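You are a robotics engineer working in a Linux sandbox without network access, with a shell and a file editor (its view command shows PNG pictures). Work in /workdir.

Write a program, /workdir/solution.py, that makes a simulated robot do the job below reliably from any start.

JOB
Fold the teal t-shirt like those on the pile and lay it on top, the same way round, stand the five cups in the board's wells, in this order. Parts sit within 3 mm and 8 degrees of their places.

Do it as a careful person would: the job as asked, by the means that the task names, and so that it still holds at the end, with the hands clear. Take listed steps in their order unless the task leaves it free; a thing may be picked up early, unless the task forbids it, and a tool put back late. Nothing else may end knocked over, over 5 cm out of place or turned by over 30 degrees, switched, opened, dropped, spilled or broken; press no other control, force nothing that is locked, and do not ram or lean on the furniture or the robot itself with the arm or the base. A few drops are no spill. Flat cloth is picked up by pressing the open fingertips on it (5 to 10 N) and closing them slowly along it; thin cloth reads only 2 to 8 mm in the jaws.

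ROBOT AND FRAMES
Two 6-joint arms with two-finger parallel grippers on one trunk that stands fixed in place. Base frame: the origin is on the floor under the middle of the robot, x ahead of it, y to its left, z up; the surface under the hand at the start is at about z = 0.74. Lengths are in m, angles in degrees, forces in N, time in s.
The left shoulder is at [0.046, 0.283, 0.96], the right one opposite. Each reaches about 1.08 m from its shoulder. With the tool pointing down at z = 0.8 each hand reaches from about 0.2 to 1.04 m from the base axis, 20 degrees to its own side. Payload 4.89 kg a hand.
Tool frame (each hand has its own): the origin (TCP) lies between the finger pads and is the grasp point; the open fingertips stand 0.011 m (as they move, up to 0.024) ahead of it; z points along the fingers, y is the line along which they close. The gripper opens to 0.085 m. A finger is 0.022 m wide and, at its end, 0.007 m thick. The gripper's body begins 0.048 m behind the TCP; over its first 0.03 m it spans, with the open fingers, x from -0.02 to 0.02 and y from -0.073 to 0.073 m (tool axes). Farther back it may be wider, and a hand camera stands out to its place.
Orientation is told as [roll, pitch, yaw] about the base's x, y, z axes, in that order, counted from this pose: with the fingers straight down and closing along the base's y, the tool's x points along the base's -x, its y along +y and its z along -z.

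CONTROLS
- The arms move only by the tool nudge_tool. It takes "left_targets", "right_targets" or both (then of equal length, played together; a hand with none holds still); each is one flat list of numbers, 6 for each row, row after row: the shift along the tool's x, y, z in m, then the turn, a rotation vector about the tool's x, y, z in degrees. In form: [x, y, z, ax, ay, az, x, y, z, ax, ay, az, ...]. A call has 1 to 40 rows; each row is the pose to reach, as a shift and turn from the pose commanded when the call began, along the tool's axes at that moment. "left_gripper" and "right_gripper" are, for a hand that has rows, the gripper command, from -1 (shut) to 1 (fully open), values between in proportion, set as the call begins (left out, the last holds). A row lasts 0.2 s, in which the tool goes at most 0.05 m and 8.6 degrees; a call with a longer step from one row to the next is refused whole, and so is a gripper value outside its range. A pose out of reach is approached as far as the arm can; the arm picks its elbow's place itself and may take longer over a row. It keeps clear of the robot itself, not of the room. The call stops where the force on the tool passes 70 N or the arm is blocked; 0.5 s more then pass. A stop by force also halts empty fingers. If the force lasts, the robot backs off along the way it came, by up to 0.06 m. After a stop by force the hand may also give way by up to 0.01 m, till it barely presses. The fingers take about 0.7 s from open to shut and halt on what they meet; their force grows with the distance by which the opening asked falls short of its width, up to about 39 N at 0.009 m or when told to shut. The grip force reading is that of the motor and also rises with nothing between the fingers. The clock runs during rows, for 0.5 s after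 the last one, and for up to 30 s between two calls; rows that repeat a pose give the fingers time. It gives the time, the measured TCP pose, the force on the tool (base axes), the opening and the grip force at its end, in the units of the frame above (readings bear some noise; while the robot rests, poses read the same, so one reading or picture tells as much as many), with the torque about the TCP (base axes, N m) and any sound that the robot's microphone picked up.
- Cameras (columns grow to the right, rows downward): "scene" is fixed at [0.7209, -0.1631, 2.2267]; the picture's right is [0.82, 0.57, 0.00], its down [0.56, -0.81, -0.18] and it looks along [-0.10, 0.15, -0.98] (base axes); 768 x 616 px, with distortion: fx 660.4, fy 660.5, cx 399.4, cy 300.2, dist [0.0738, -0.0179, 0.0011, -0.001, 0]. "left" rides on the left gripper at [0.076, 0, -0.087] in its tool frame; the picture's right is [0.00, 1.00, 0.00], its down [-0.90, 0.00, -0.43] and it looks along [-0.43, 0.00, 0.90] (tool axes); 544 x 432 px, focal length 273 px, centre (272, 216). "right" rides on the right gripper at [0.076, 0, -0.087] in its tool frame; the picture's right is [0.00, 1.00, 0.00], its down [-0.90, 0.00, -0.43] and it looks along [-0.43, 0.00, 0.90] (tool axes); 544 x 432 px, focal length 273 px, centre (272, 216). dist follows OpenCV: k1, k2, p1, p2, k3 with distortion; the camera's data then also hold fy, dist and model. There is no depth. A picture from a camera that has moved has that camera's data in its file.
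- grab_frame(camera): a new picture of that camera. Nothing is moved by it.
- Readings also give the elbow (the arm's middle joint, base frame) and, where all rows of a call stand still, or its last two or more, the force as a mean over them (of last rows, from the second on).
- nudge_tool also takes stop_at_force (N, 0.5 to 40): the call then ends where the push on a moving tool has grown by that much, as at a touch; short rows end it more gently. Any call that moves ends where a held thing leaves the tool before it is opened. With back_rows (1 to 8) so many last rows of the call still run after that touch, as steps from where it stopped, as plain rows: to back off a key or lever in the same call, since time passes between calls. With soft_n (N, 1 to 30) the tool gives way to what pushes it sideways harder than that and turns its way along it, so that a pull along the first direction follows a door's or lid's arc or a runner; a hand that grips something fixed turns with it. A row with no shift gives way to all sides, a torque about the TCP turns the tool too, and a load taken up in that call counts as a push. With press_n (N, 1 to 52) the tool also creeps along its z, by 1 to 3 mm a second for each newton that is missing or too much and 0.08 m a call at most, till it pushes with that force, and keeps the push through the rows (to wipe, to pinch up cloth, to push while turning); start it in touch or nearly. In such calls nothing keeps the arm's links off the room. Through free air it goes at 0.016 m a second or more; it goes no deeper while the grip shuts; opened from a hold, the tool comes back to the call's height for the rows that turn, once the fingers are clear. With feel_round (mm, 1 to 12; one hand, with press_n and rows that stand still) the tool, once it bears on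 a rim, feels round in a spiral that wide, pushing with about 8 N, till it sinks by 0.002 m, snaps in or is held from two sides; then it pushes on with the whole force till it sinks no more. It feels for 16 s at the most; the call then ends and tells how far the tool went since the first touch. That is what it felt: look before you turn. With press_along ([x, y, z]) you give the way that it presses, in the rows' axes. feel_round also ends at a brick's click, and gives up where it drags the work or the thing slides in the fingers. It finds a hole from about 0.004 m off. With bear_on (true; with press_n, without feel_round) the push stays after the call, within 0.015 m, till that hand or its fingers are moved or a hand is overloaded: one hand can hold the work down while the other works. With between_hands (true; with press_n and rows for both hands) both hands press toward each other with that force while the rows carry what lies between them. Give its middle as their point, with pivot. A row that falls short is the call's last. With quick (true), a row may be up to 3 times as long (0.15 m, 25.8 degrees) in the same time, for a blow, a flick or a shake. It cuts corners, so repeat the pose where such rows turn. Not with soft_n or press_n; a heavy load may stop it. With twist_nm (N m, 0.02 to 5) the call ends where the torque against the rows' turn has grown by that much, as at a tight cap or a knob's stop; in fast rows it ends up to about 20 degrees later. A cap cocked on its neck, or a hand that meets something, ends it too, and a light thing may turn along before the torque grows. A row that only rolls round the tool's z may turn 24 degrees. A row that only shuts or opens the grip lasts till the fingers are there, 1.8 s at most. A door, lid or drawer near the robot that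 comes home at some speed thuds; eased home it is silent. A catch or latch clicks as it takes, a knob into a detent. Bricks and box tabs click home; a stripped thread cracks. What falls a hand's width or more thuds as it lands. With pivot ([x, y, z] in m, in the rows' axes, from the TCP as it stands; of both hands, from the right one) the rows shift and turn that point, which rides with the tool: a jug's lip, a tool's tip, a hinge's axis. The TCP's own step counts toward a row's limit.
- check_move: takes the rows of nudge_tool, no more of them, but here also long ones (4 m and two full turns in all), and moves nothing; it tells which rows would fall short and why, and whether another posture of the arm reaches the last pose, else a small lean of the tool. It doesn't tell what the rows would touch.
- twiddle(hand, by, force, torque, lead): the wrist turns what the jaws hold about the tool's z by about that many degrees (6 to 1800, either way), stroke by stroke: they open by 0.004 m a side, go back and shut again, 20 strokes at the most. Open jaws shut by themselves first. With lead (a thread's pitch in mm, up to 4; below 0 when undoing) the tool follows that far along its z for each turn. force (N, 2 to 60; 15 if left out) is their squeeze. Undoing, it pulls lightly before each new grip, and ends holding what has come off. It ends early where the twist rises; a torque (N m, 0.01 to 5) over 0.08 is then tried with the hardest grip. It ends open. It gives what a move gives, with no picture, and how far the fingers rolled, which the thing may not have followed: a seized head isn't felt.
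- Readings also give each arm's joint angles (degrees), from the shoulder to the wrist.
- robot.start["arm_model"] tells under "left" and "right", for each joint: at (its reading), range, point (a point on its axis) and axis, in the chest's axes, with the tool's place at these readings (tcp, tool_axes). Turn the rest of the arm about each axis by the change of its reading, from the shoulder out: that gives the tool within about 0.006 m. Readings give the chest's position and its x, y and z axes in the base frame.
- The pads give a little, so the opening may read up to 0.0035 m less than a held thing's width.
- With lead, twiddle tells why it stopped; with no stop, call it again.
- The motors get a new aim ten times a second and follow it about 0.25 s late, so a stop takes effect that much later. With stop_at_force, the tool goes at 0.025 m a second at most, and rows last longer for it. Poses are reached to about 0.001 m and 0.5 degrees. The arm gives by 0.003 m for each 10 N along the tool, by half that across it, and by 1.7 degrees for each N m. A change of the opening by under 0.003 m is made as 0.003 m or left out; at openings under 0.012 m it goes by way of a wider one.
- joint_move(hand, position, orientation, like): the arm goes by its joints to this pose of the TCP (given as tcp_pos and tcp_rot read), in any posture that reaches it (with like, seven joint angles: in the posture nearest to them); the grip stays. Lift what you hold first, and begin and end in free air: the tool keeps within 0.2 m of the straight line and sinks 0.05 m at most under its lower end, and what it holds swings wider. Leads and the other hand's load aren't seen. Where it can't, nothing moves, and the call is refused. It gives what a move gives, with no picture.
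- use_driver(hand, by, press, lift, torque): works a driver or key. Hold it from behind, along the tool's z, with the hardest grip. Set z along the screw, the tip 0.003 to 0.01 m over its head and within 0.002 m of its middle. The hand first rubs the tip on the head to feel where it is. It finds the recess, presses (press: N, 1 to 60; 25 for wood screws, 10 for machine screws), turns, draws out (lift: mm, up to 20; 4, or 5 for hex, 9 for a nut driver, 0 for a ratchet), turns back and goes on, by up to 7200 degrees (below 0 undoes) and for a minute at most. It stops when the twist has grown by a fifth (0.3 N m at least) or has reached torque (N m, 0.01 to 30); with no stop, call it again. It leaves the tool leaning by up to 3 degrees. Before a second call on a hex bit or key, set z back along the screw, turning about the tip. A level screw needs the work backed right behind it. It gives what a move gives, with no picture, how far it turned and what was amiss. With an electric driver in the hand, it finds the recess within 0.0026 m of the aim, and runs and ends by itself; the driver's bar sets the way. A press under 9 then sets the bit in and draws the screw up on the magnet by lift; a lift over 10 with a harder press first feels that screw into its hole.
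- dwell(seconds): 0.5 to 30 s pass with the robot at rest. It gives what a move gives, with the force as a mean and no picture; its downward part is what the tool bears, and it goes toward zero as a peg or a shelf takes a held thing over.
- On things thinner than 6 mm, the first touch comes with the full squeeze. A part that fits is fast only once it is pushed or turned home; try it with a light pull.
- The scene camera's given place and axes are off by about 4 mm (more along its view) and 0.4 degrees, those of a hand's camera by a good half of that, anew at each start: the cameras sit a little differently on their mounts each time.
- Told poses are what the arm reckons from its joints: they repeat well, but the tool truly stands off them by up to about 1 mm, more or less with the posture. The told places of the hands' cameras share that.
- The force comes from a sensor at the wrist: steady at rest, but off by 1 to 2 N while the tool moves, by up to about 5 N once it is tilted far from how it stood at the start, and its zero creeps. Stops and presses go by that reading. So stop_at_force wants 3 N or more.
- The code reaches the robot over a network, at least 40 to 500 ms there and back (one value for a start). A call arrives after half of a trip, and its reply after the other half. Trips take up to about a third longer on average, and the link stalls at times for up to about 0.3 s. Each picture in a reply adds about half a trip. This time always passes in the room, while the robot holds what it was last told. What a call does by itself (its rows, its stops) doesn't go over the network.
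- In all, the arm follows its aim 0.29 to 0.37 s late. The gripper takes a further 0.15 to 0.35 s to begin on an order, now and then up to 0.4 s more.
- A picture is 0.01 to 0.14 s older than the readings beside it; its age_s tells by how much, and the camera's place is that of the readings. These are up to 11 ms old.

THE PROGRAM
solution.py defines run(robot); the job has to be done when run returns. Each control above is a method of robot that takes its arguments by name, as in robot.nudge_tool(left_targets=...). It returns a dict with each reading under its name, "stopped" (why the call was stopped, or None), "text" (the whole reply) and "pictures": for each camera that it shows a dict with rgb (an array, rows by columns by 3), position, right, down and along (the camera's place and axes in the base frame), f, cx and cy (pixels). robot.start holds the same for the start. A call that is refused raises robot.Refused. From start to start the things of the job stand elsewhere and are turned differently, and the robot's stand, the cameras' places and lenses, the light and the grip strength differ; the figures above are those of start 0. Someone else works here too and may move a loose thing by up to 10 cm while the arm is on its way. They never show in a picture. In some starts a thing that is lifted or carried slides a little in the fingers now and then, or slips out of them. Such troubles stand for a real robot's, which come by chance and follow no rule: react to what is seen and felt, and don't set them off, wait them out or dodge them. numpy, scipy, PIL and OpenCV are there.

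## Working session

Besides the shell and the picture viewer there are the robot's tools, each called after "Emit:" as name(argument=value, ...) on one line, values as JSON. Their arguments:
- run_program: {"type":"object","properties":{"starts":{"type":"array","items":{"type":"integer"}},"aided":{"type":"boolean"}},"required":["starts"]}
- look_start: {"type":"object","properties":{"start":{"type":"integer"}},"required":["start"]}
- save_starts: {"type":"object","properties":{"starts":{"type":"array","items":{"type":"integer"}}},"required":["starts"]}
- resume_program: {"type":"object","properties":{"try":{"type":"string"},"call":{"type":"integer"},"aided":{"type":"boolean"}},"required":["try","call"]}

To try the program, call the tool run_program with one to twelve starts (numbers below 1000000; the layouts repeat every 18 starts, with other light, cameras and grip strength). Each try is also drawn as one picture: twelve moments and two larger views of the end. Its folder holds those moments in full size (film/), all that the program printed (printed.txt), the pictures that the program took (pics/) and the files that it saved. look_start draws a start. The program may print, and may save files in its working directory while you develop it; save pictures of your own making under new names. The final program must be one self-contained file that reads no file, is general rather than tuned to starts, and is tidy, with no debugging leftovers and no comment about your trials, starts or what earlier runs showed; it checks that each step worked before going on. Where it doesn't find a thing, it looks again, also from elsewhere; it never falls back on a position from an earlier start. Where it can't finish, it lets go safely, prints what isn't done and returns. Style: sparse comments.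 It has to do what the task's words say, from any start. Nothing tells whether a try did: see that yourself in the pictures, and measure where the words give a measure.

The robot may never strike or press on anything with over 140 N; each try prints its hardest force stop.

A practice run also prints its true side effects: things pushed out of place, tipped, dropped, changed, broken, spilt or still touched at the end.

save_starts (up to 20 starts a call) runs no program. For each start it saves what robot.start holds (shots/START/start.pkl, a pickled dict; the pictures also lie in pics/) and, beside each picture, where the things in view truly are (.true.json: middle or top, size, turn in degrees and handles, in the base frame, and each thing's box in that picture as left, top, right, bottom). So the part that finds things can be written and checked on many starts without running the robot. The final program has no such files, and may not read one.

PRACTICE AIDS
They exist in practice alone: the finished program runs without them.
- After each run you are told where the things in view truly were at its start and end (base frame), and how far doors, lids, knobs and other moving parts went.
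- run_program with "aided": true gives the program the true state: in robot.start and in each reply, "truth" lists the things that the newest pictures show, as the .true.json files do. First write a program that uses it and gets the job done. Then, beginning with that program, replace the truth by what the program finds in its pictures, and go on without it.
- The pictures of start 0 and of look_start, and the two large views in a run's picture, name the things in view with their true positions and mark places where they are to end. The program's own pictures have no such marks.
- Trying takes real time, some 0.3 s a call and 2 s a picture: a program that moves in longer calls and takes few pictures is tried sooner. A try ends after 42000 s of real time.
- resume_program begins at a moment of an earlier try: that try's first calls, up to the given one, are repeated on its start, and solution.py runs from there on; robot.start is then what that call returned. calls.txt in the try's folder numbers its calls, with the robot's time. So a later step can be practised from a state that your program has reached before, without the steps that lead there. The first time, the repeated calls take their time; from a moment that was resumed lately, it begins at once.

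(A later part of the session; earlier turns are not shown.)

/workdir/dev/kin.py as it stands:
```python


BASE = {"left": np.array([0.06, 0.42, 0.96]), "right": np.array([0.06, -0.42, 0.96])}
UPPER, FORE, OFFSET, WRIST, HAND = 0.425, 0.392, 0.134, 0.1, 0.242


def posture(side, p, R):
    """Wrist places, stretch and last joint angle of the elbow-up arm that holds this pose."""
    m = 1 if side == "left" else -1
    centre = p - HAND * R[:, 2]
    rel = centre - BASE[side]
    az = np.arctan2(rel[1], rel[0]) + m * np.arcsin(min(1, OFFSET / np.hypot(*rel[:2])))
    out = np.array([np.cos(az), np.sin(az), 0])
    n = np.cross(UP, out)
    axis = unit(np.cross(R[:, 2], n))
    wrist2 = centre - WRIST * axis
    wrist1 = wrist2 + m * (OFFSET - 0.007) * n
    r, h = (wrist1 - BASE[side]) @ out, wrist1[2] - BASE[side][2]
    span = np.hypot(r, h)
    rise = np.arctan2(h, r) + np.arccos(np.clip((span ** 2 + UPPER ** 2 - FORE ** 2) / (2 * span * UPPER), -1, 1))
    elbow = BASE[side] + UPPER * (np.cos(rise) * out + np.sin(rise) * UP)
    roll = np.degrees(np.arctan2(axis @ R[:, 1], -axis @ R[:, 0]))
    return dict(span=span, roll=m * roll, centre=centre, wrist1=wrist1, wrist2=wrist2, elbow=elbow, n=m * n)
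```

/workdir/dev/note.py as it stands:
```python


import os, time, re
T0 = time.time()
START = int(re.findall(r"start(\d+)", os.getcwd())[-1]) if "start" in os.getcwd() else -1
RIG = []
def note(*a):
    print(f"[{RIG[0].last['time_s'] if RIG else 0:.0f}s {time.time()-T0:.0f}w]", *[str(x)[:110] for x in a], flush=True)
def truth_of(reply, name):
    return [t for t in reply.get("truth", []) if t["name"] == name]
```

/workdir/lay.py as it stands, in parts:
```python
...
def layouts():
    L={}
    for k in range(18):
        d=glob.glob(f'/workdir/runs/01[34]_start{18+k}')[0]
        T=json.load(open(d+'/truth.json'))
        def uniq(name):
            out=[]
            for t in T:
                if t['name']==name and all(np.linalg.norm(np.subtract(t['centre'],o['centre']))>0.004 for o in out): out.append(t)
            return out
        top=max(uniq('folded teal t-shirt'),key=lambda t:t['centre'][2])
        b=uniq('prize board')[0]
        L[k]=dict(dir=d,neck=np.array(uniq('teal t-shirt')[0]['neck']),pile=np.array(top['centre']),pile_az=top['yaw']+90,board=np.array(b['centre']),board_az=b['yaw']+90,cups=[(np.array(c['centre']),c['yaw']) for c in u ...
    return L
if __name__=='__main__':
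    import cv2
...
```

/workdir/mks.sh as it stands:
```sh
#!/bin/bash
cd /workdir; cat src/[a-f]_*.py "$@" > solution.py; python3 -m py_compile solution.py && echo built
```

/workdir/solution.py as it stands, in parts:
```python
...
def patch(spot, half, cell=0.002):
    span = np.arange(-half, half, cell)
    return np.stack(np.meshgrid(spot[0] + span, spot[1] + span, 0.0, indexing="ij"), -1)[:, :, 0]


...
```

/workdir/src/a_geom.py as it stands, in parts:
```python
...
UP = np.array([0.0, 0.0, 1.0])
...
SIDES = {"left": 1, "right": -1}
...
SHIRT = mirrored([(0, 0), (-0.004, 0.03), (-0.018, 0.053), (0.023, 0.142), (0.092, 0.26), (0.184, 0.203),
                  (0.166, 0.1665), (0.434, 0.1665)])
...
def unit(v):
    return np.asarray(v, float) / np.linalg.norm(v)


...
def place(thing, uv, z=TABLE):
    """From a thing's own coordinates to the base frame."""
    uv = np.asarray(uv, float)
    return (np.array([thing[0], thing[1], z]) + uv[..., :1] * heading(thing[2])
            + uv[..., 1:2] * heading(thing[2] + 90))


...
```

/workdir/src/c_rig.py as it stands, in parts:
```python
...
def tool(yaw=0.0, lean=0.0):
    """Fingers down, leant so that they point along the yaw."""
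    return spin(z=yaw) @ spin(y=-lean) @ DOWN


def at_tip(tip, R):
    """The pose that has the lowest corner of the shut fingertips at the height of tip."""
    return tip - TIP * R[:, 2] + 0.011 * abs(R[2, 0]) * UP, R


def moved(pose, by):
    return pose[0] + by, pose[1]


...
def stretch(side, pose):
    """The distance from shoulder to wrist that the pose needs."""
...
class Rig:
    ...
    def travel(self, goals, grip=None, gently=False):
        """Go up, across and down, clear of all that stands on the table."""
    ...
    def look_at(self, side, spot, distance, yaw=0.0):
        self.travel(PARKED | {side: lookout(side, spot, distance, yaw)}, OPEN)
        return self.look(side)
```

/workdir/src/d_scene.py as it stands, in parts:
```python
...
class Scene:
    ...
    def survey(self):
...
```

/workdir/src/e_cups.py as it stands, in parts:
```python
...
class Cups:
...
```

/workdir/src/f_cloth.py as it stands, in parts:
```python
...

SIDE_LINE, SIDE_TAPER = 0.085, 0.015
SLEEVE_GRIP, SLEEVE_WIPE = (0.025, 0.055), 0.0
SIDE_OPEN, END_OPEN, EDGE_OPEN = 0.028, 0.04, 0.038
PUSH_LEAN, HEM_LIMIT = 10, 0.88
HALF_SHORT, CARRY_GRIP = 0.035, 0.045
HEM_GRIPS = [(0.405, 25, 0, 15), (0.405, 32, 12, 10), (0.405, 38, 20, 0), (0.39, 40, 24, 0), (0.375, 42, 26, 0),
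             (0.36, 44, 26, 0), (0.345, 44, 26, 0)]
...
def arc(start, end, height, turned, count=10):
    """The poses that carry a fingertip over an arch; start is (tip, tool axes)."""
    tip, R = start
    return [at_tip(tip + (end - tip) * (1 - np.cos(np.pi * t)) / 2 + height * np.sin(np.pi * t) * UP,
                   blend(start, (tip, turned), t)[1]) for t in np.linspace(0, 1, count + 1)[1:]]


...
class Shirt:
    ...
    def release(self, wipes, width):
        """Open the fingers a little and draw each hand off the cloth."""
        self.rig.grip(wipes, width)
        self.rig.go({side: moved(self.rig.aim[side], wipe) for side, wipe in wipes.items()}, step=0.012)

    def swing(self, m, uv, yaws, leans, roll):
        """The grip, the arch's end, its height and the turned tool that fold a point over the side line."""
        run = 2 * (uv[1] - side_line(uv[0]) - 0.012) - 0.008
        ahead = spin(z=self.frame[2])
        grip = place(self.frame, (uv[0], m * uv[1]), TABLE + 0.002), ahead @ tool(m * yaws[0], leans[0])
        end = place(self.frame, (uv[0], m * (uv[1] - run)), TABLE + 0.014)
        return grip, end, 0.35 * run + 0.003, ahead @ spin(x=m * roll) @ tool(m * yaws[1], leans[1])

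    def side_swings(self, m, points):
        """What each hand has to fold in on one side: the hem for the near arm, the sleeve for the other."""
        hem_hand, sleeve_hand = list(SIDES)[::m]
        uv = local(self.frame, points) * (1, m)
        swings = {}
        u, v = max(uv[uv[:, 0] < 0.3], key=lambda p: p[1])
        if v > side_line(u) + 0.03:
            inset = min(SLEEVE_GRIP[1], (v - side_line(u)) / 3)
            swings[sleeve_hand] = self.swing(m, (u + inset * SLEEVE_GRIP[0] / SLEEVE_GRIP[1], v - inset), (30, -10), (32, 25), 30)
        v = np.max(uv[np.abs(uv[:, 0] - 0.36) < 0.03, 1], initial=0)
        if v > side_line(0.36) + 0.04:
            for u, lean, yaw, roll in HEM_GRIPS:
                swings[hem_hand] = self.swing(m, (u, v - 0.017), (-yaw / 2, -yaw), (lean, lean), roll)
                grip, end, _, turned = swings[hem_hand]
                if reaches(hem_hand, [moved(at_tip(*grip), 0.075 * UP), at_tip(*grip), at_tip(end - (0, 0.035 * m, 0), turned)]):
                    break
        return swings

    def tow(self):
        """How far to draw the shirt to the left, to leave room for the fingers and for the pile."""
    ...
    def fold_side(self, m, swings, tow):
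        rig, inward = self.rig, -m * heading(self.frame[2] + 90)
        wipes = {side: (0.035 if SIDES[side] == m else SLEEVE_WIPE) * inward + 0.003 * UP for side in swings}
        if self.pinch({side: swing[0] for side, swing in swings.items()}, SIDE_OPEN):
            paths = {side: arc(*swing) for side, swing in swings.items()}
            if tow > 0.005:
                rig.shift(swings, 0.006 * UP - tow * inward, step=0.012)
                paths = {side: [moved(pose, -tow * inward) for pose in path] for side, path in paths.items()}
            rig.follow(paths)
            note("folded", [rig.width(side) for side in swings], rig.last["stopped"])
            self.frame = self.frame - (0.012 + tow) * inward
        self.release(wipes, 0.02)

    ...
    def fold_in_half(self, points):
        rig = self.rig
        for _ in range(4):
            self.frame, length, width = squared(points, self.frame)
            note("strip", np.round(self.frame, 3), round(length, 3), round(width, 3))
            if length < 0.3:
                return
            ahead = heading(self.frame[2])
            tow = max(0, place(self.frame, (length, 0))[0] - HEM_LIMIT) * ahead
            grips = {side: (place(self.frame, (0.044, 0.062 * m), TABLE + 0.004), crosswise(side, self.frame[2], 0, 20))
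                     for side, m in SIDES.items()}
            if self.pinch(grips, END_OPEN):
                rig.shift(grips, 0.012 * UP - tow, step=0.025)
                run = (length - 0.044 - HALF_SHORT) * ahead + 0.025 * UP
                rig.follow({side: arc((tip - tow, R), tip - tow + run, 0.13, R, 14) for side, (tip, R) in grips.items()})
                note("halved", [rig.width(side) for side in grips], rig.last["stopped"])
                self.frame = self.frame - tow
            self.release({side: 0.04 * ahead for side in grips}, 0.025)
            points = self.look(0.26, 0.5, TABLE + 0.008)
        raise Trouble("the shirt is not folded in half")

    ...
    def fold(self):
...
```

View /workdir/v/a.jpg

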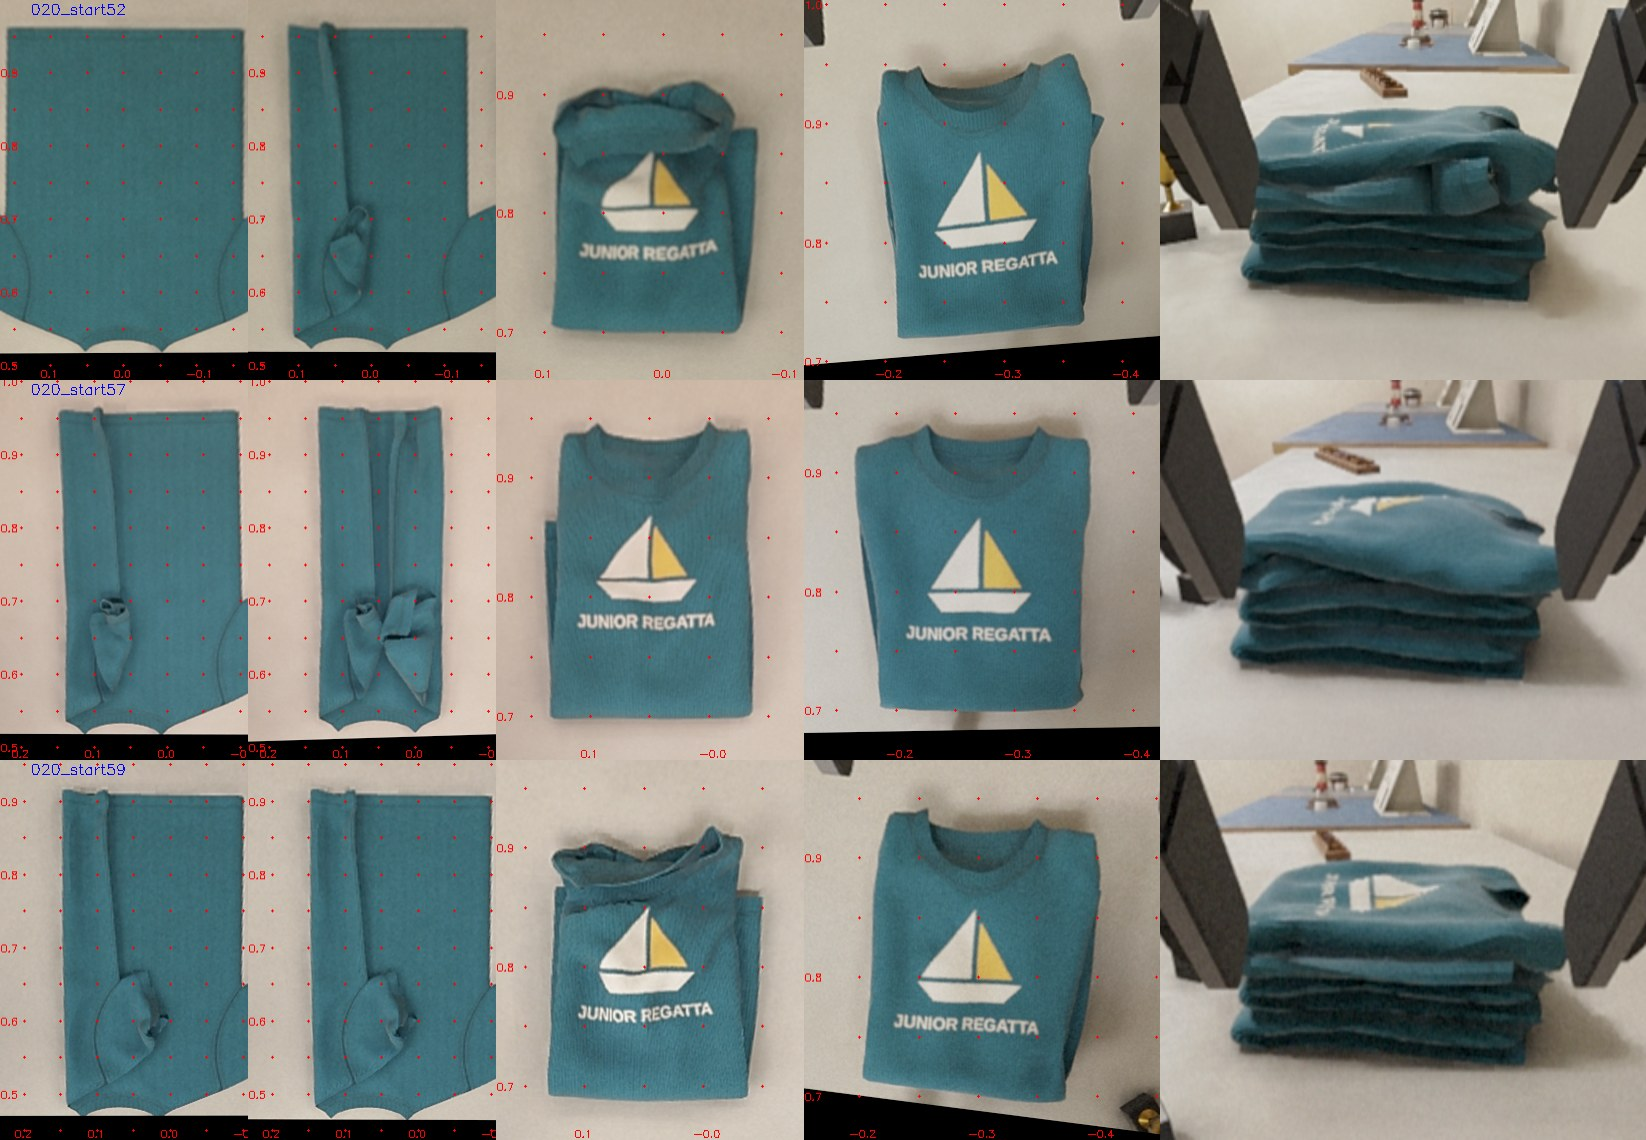

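```bash
cd /workdir; cat > arms.py <<'E'
import glob,numpy as np
from lay import layouts
for f in sorted(glob.glob('/workdir/src/[a-f]_*.py')): exec(open(f).read())
exec(open('/workdir/dev/kin.py').read())
def balls(side,pose,w=.03):
    p,R=pose; q=posture(side,p,R); out=[]
    def seg(a,b,r,n=6): out.extend((*(a+(b-a)*t),r) for t in np.linspace(0,1,n))
    ax=unit(q['centre']-q['wrist2'])
    seg(q['elbow'],q['wrist1'],.042,12)
    seg(q['wrist1']+q['n']*.055,q['wrist2'],.043); seg(q['wrist2']-ax*.055,q['centre'],.043)
    seg(q['centre']-R[:,2]*.055,p-R[:,2]*.085,.043,8)
    for m in (1,-1):
        for y,z,r in [(w/2+.002,.014,.01),(w/2+.004,-.005,.012),(w/2+.014,-.03,.016),(.048+.1*w,-.062,.018)]: out.append((*(p+R@[0,m*y,z]),r))
    out.append((*(p+R@[.076,0,-.097]),.03))
    return np.array(out)
def gap(l,r):
    a,b=balls('left',l),balls('right',r)
    return (np.linalg.norm(a[:,None,:3]-b[None,:,:3],axis=2)-a[:,None,3]-b[None,:,3]).min()
def flat_points(fr):
    g=patch(place(fr,(.2,0)),.3,.004).reshape(-1,3); poly=place(fr,SHIRT)[:,:2].astype(np.float32)
    return g[[cv2.pointPolygonTest(poly,(float(x),float(y)),False)>0 for x,y,_ in g]]
def mk(l):
    sc=Scene(None); sc.pile=np.array([*l['pile'][:2],l['pile_az']]); sc.shirt=np.array([*l['neck'][:2],0]); sc.board=np.array([*l['board'][:2],l['board_az']])
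    return Shirt(None,sc,None)
if __name__=='__main__':
  import sys
  for SLEEVE_GRIP in ((.025,.055),(.004,.024)):
    for k,l in layouts().items():
        sh=mk(l); row=[]; tow=sh.tow()
        for m in (1,-1):
            sw=sh.side_swings(m,flat_points(sh.frame)); P={s:[moved(at_tip(*sw[s][0]),.075*UP),at_tip(*sw[s][0])]+arc(*sw[s]) for s in sw}
            g=[gap(a,b) for a,b in zip(P['left'],P['right'])]
            row.append((round(float(min(g)),3),int(np.argmin(g)),round(float(max(stretch(s,p) for s in P for p in P[s])),3)))
            sh.frame=sh.frame+(0,.012+tow,0)
        print(k,row)
E
python3 arms.py
```

```text
0 [(0.012, 5, 0.743), (-0.002, 3, 0.764)]
1 [(0.016, 4, 0.72), (0.017, 4, 0.726)]
2 [(-0.023, 2, 0.786), (-0.034, 1, 0.785)]
3 [(0.012, 5, 0.743), (-0.004, 3, 0.754)]
4 [(0.008, 5, 0.718), (0.009, 2, 0.766)]
5 [(0.013, 5, 0.697), (0.021, 4, 0.753)]
6 [(-0.01, 3, 0.771), (-0.008, 3, 0.782)]
7 [(-0.015, 4, 0.783), (-0.043, 2, 0.777)]
8 [(-0.01, 3, 0.771), (-0.009, 3, 0.776)]
9 [(-0.023, 2, 0.786), (-0.043, 0, 0.769)]
10 [(-0.023, 2, 0.786), (-0.036, 1, 0.777)]
11 [(0.008, 5, 0.775), (-0.027, 0, 0.774)]
12 [(-0.027, 2, 0.77), (-0.042, 0, 0.773)]
13 [(0.009, 5, 0.723), (0.001, 3, 0.78)]
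14 [(-0.044, 0, 0.768), (-0.043, 0, 0.771)]
15 [(-0.01, 3, 0.771), (-0.009, 3, 0.776)]
16 [(0.015, 4, 0.765), (0.017, 4, 0.778)]
17 [(0.018, 4, 0.729), (0.015, 4, 0.71)]
0 [(0.023, 5, 0.743), (0.007, 3, 0.764)]
1 [(0.026, 5, 0.72), (0.027, 4, 0.726)]
2 [(-0.009, 2, 0.786), (-0.025, 1, 0.785)]
3 [(0.023, 5, 0.743), (0.006, 3, 0.754)]
4 [(0.021, 5, 0.735), (0.014, 3, 0.766)]
5 [(0.023, 5, 0.697), (0.029, 4, 0.753)]
6 [(0.004, 4, 0.771), (0.004, 3, 0.782)]
7 [(0.0, 4, 0.783), (-0.055, 1, 0.777)]
8 [(0.004, 4, 0.771), (0.004, 3, 0.776)]
9 [(-0.009, 2, 0.786), (-0.043, 0, 0.769)]
10 [(-0.009, 2, 0.786), (-0.025, 2, 0.777)]
11 [(0.021, 5, 0.788), (-0.034, 0, 0.774)]
12 [(-0.009, 2, 0.77), (-0.043, 0, 0.773)]
13 [(0.021, 5, 0.723), (0.009, 3, 0.78)]
14 [(-0.043, 0, 0.768), (-0.043, 0, 0.771)]
15 [(0.004, 4, 0.771), (0.004, 3, 0.776)]
16 [(0.025, 5, 0.765), (0.027, 4, 0.778)]
17 [(0.027, 4, 0.729), (0.025, 5, 0.71)]
```

```bash
cd /workdir; cat > t11.py <<'E'
exec(open('arms.py').read().split("if __name__")[0])
def case(l,m,dr,hem,sl):
    sh=mk(l); sh.frame=sh.frame+(0,dr,0)
    hh,ss=list(SIDES)[::m]
    u,lean,y0,y1,roll=hem
    sw={hh:sh.swing(m,(u,.15),(-y0,-y1),(lean,lean),roll), ss:sh.swing(m,(.096,.236),sl[0],sl[1],sl[2])}
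    P={s:[moved(at_tip(*sw[s][0]),.075*UP),at_tip(*sw[s][0])]+arc(*sw[s]) for s in sw}
    P[hh].append(moved(P[hh][-1],np.array([0,-m*.035,0]))); P[ss].append(P[ss][-1])
    return min(gap(a,b) for a,b in zip(P['left'],P['right'])),max(stretch(hh,p) for p in P[hh]),max(stretch(ss,p) for p in P[ss])
L=layouts()
for k,m,dr in ((3,-1,.012),(6,1,0),(2,1,0),(14,1,0),(14,-1,.107),(7,-1,.012)):
    print('layout',k,m)
    for hem in ((.405,25,0,0,15),(.405,32,15,20,0),(.405,38,20,22,0),(.39,40,24,26,0),(.375,42,26,28,0),(.375,42,35,35,0),(.36,44,35,35,0)):
        r=[case(L[k],m,dr,hem,sl) for sl in (((30,-10),(32,25),30),((45,20),(35,30),20),((60,60),(35,35),0),((30,30),(42,35),10))]
        if r[0][1]<.805: print('  ',hem,round(r[0][1],3),[round(float(x[0]),3) for x in r],[round(float(x[2]),2) for x in r])
E
python3 t11.py
```

```text
layout 3 -1
   (0.405, 32, 15, 20, 0) 0.752 [0.014, 0.014, 0.005, 0.029] [0.59, 0.57, 0.58, 0.57]
   (0.405, 38, 20, 22, 0) 0.735 [0.003, 0.005, -0.001, 0.018] [0.59, 0.57, 0.58, 0.57]
   (0.39, 40, 24, 26, 0) 0.716 [-0.007, -0.004, -0.006, 0.009] [0.59, 0.57, 0.58, 0.57]
   (0.375, 42, 26, 28, 0) 0.699 [-0.019, -0.012, -0.011, -0.002] [0.59, 0.57, 0.58, 0.57]
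   (0.375, 42, 35, 35, 0) 0.699 [0.003, 0.011, 0.012, 0.018] [0.59, 0.57, 0.58, 0.57]
   (0.36, 44, 35, 35, 0) 0.682 [-0.008, 0.003, 0.008, 0.003] [0.59, 0.57, 0.58, 0.57]
layout 6 1
   (0.405, 32, 15, 20, 0) 0.769 [0.009, 0.01, -0.0, 0.024] [0.67, 0.66, 0.66, 0.65]
   (0.405, 38, 20, 22, 0) 0.753 [-0.002, -0.002, -0.009, 0.013] [0.67, 0.66, 0.66, 0.65]
   (0.39, 40, 24, 26, 0) 0.735 [-0.013, -0.011, -0.015, 0.002] [0.67, 0.66, 0.66, 0.65]
   (0.375, 42, 26, 28, 0) 0.717 [-0.027, -0.021, -0.021, -0.01] [0.67, 0.66, 0.66, 0.65]
   (0.375, 42, 35, 35, 0) 0.719 [-0.007, 0.001, 0.002, 0.01] [0.67, 0.66, 0.66, 0.65]
   (0.36, 44, 35, 35, 0) 0.701 [-0.017, -0.008, -0.003, -0.004] [0.67, 0.66, 0.66, 0.65]
layout 2 1
   (0.405, 38, 20, 22, 0) 0.8 [-0.002, -0.002, -0.01, 0.013] [0.7, 0.69, 0.69, 0.68]
   (0.39, 40, 24, 26, 0) 0.781 [-0.014, -0.012, -0.016, 0.001] [0.7, 0.69, 0.69, 0.68]
   (0.375, 42, 26, 28, 0) 0.764 [-0.027, -0.022, -0.022, -0.01] [0.7, 0.69, 0.69, 0.68]
   (0.375, 42, 35, 35, 0) 0.766 [-0.007, 0.0, 0.001, 0.01] [0.7, 0.69, 0.69, 0.68]
   (0.36, 44, 35, 35, 0) 0.748 [-0.018, -0.008, -0.004, -0.004] [0.7, 0.69, 0.69, 0.68]
layout 14 1
   (0.39, 40, 24, 26, 0) 0.801 [-0.01, -0.007, -0.01, 0.006] [0.67, 0.66, 0.66, 0.65]
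   (0.375, 42, 26, 28, 0) 0.784 [-0.022, -0.016, -0.015, -0.005] [0.67, 0.66, 0.66, 0.65]
   (0.375, 42, 35, 35, 0) 0.785 [-0.001, 0.007, 0.008, 0.015] [0.67, 0.66, 0.66, 0.65]
   (0.36, 44, 35, 35, 0) 0.768 [-0.01, -0.0, 0.004, 0.0] [0.67, 0.66, 0.66, 0.65]
layout 14 -1
   (0.39, 40, 24, 26, 0) 0.804 [-0.009, -0.006, -0.009, 0.007] [0.66, 0.65, 0.66, 0.64]
   (0.375, 42, 26, 28, 0) 0.787 [-0.021, -0.015, -0.014, -0.005] [0.66, 0.65, 0.66, 0.64]
   (0.375, 42, 35, 35, 0) 0.788 [0.0, 0.008, 0.009, 0.016] [0.66, 0.65, 0.66, 0.64]
   (0.36, 44, 35, 35, 0) 0.771 [-0.009, 0.001, 0.005, 0.001] [0.66, 0.65, 0.66, 0.64]
layout 7 -1
   (0.36, 44, 35, 35, 0) 0.795 [-0.004, 0.007, 0.013, 0.006] [0.63, 0.62, 0.62, 0.6]
```

```bash
cd /workdir; cat > t12.py <<'E'
exec(open('t11.py').read().split("L=layouts()")[0])
L=layouts()
for sl in (((30,-10),(32,25),30),((30,15),(40,32),20)):
  print(sl)
  for k,m,dr in ((3,-1,.012),(6,1,0),(2,1,0),(14,1,0),(7,-1,.012)):
    for u in (.405,.39,.375,.36):
        out=[]
        for yaw in (15,25,35,45,55):
            for lean in range(24,47,2):
                g,s,_=case(L[k],m,dr,(u,lean,yaw,yaw,0),sl)
                if s<.798: out.append((yaw,lean,round(float(g),3))); break
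        if out: print(k,m,u,out)
        if out and max(o[2] for o in out)>.035: break
E
python3 t12.py
```

```text
((30, -10), (32, 25), 30)
3 -1 0.405 [(15, 24, 0.042), (25, 24, 0.05), (35, 24, 0.062), (45, 24, 0.077), (55, 24, 0.093)]
6 1 0.405 [(15, 24, 0.037), (25, 24, 0.046), (35, 24, 0.057), (45, 26, 0.066), (55, 30, 0.078)]
2 1 0.405 [(15, 40, -0.011), (25, 40, 0.002), (35, 42, 0.018), (45, 46, 0.04)]
14 1 0.39 [(15, 44, -0.029), (25, 42, -0.011), (35, 44, 0.01)]
14 1 0.375 [(15, 38, -0.034), (25, 36, -0.015), (35, 38, 0.003), (45, 40, 0.025), (55, 46, 0.05)]
7 -1 0.36 [(25, 44, -0.028), (35, 44, -0.004), (45, 46, 0.02)]
((30, 15), (40, 32), 20)
3 -1 0.405 [(15, 24, 0.055), (25, 24, 0.064), (35, 24, 0.076), (45, 24, 0.09), (55, 24, 0.107)]
6 1 0.405 [(15, 24, 0.051), (25, 24, 0.059), (35, 24, 0.071), (45, 26, 0.08), (55, 30, 0.092)]
2 1 0.405 [(15, 40, 0.0), (25, 40, 0.014), (35, 42, 0.029), (45, 46, 0.043)]
14 1 0.39 [(15, 44, -0.021), (25, 42, 0.002), (35, 44, 0.018)]
14 1 0.375 [(15, 38, -0.021), (25, 36, -0.001), (35, 38, 0.016), (45, 40, 0.038), (55, 46, 0.058)]
7 -1 0.36 [(25, 44, -0.019), (35, 44, 0.004), (45, 46, 0.028)]
```

```bash
cd /workdir; python3 - <<'E'
s=open('src/f_cloth.py').read()
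a=s.index('HEM_GRIPS = '); b=s.index('LIFT = ')
s=s[:a]+'''HEM_GRIPS = [(0.405, 25, 10), (0.405, 25, 25), (0.405, 32, 35), (0.405, 40, 42), (0.39, 42, 44), (0.375, 42, 45),
             (0.36, 46, 45), (0.35, 46, 45)]
'''+s[b:]
s=s.replace("for u, lean, yaw, roll in HEM_GRIPS:","for u, lean, yaw in HEM_GRIPS:")
s=s.replace("(-yaw / 2, -yaw), (lean, lean), roll)","(-yaw, -yaw), (lean, lean), 0)")
s=s.replace("(30, -10), (32, 25), 30)","(30, -5), (37, 28), 25)")
s=s.replace("SIDE_LINE, SIDE_TAPER = 0.085, 0.015","SIDE_LINE, SIDE_TAPER = 0.089, 0.012")
s=s.replace("(0.025, 0.055), 0.0","(0.004, 0.024), 0.0")
s=s.replace("SIDE_OPEN, END_OPEN, EDGE_OPEN = 0.028, 0.04, 0.038","SIDE_OPEN, END_OPEN, EDGE_OPEN = 0.028, 0.03, 0.038\nEND_GRIP, END_HEIGHT, END_WIPE = 0.022, 0.016, 0.0")
s=s.replace("HALF_SHORT, CARRY_GRIP = 0.035","HALF_SHORT, CARRY_GRIP = 0.02")
s=s.replace("(0.044, 0.062 * m)","(END_GRIP, 0.06 * m)").replace("(length - 0.044 - HALF_SHORT) * ahead + 0.025 * UP","(length - END_GRIP - HALF_SHORT) * ahead + END_HEIGHT * UP")
s=s.replace("self.release({side: 0.04 * ahead for side in grips}, 0.025)","self.release({side: END_WIPE * ahead for side in grips}, 0.022)")
s=s.replace("* inward + 0.003 * UP for side in swings}","* inward for side in swings}")
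open('src/f_cloth.py','w').write(s)
E
python3 arms.py | tail -18
cat > dev/t_cloth.py <<'E'
VARIANTS = {}
def run(robot):
    rig = Rig(robot); RIG.append(rig)
    scene = Scene(rig)
    scene.survey()
    scene.middle = place(scene.shirt, (0.1, 0))
    globals().update(VARIANTS.get(START, {}))
    note(VARIANTS.get(START))
    cups = Cups(rig, scene)
    try:
        Shirt(rig, scene, cups).fold()
    except Trouble as t:
        note("TROUBLE", t)
    rig.look_at("right", scene.pile, 0.36, scene.pile[2])
    p = scene.pile
    rig.travel({"right": (place(p, (0, -0.24), 0.85), tool(p[2] + 90, 35))})
    print([t.get("top_z") for t in truth_of(robot.grab_frame(camera="right"), "teal t-shirt")])
E
cat > dev/var.py <<'E'
for s in (61, 56, 54, 58): VARIANTS[s] = dict(END_WIPE=0.035, END_HEIGHT=0.012, HALF_SHORT=0.03)
for s in (63, 56, 67, 58): VARIANTS[s] = dict(VARIANTS.get(s, {}), SLEEVE_WIPE=0.025)
E
./mks.sh dev/note.py dev/t_cloth.py dev/var.py
```

```text
0 [(0.035, 4, 0.712), (0.044, 3, 0.767)]
1 [(0.039, 4, 0.685), (0.039, 4, 0.69)]
2 [(0.044, 2, 0.789), (0.041, 3, 0.788)]
3 [(0.035, 4, 0.712), (0.043, 4, 0.758)]
4 [(0.032, 4, 0.724), (0.052, 3, 0.765)]
5 [(0.035, 4, 0.665), (0.044, 3, 0.713)]
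6 [(0.037, 4, 0.778), (0.052, 3, 0.785)]
7 [(0.036, 3, 0.778), (0.025, 2, 0.778)]
8 [(0.037, 4, 0.778), (0.038, 4, 0.782)]
9 [(0.044, 2, 0.789), (0.033, 3, 0.776)]
10 [(0.044, 2, 0.789), (0.039, 0, 0.781)]
11 [(0.032, 4, 0.777), (0.046, 2, 0.775)]
12 [(0.039, 3, 0.79), (0.034, 3, 0.78)]
13 [(0.033, 4, 0.707), (0.046, 3, 0.781)]
14 [(0.033, 3, 0.775), (0.034, 3, 0.778)]
15 [(0.037, 4, 0.778), (0.038, 4, 0.782)]
16 [(0.038, 4, 0.731), (0.04, 4, 0.742)]
17 [(0.041, 4, 0.691), (0.038, 4, 0.675)]
built
```

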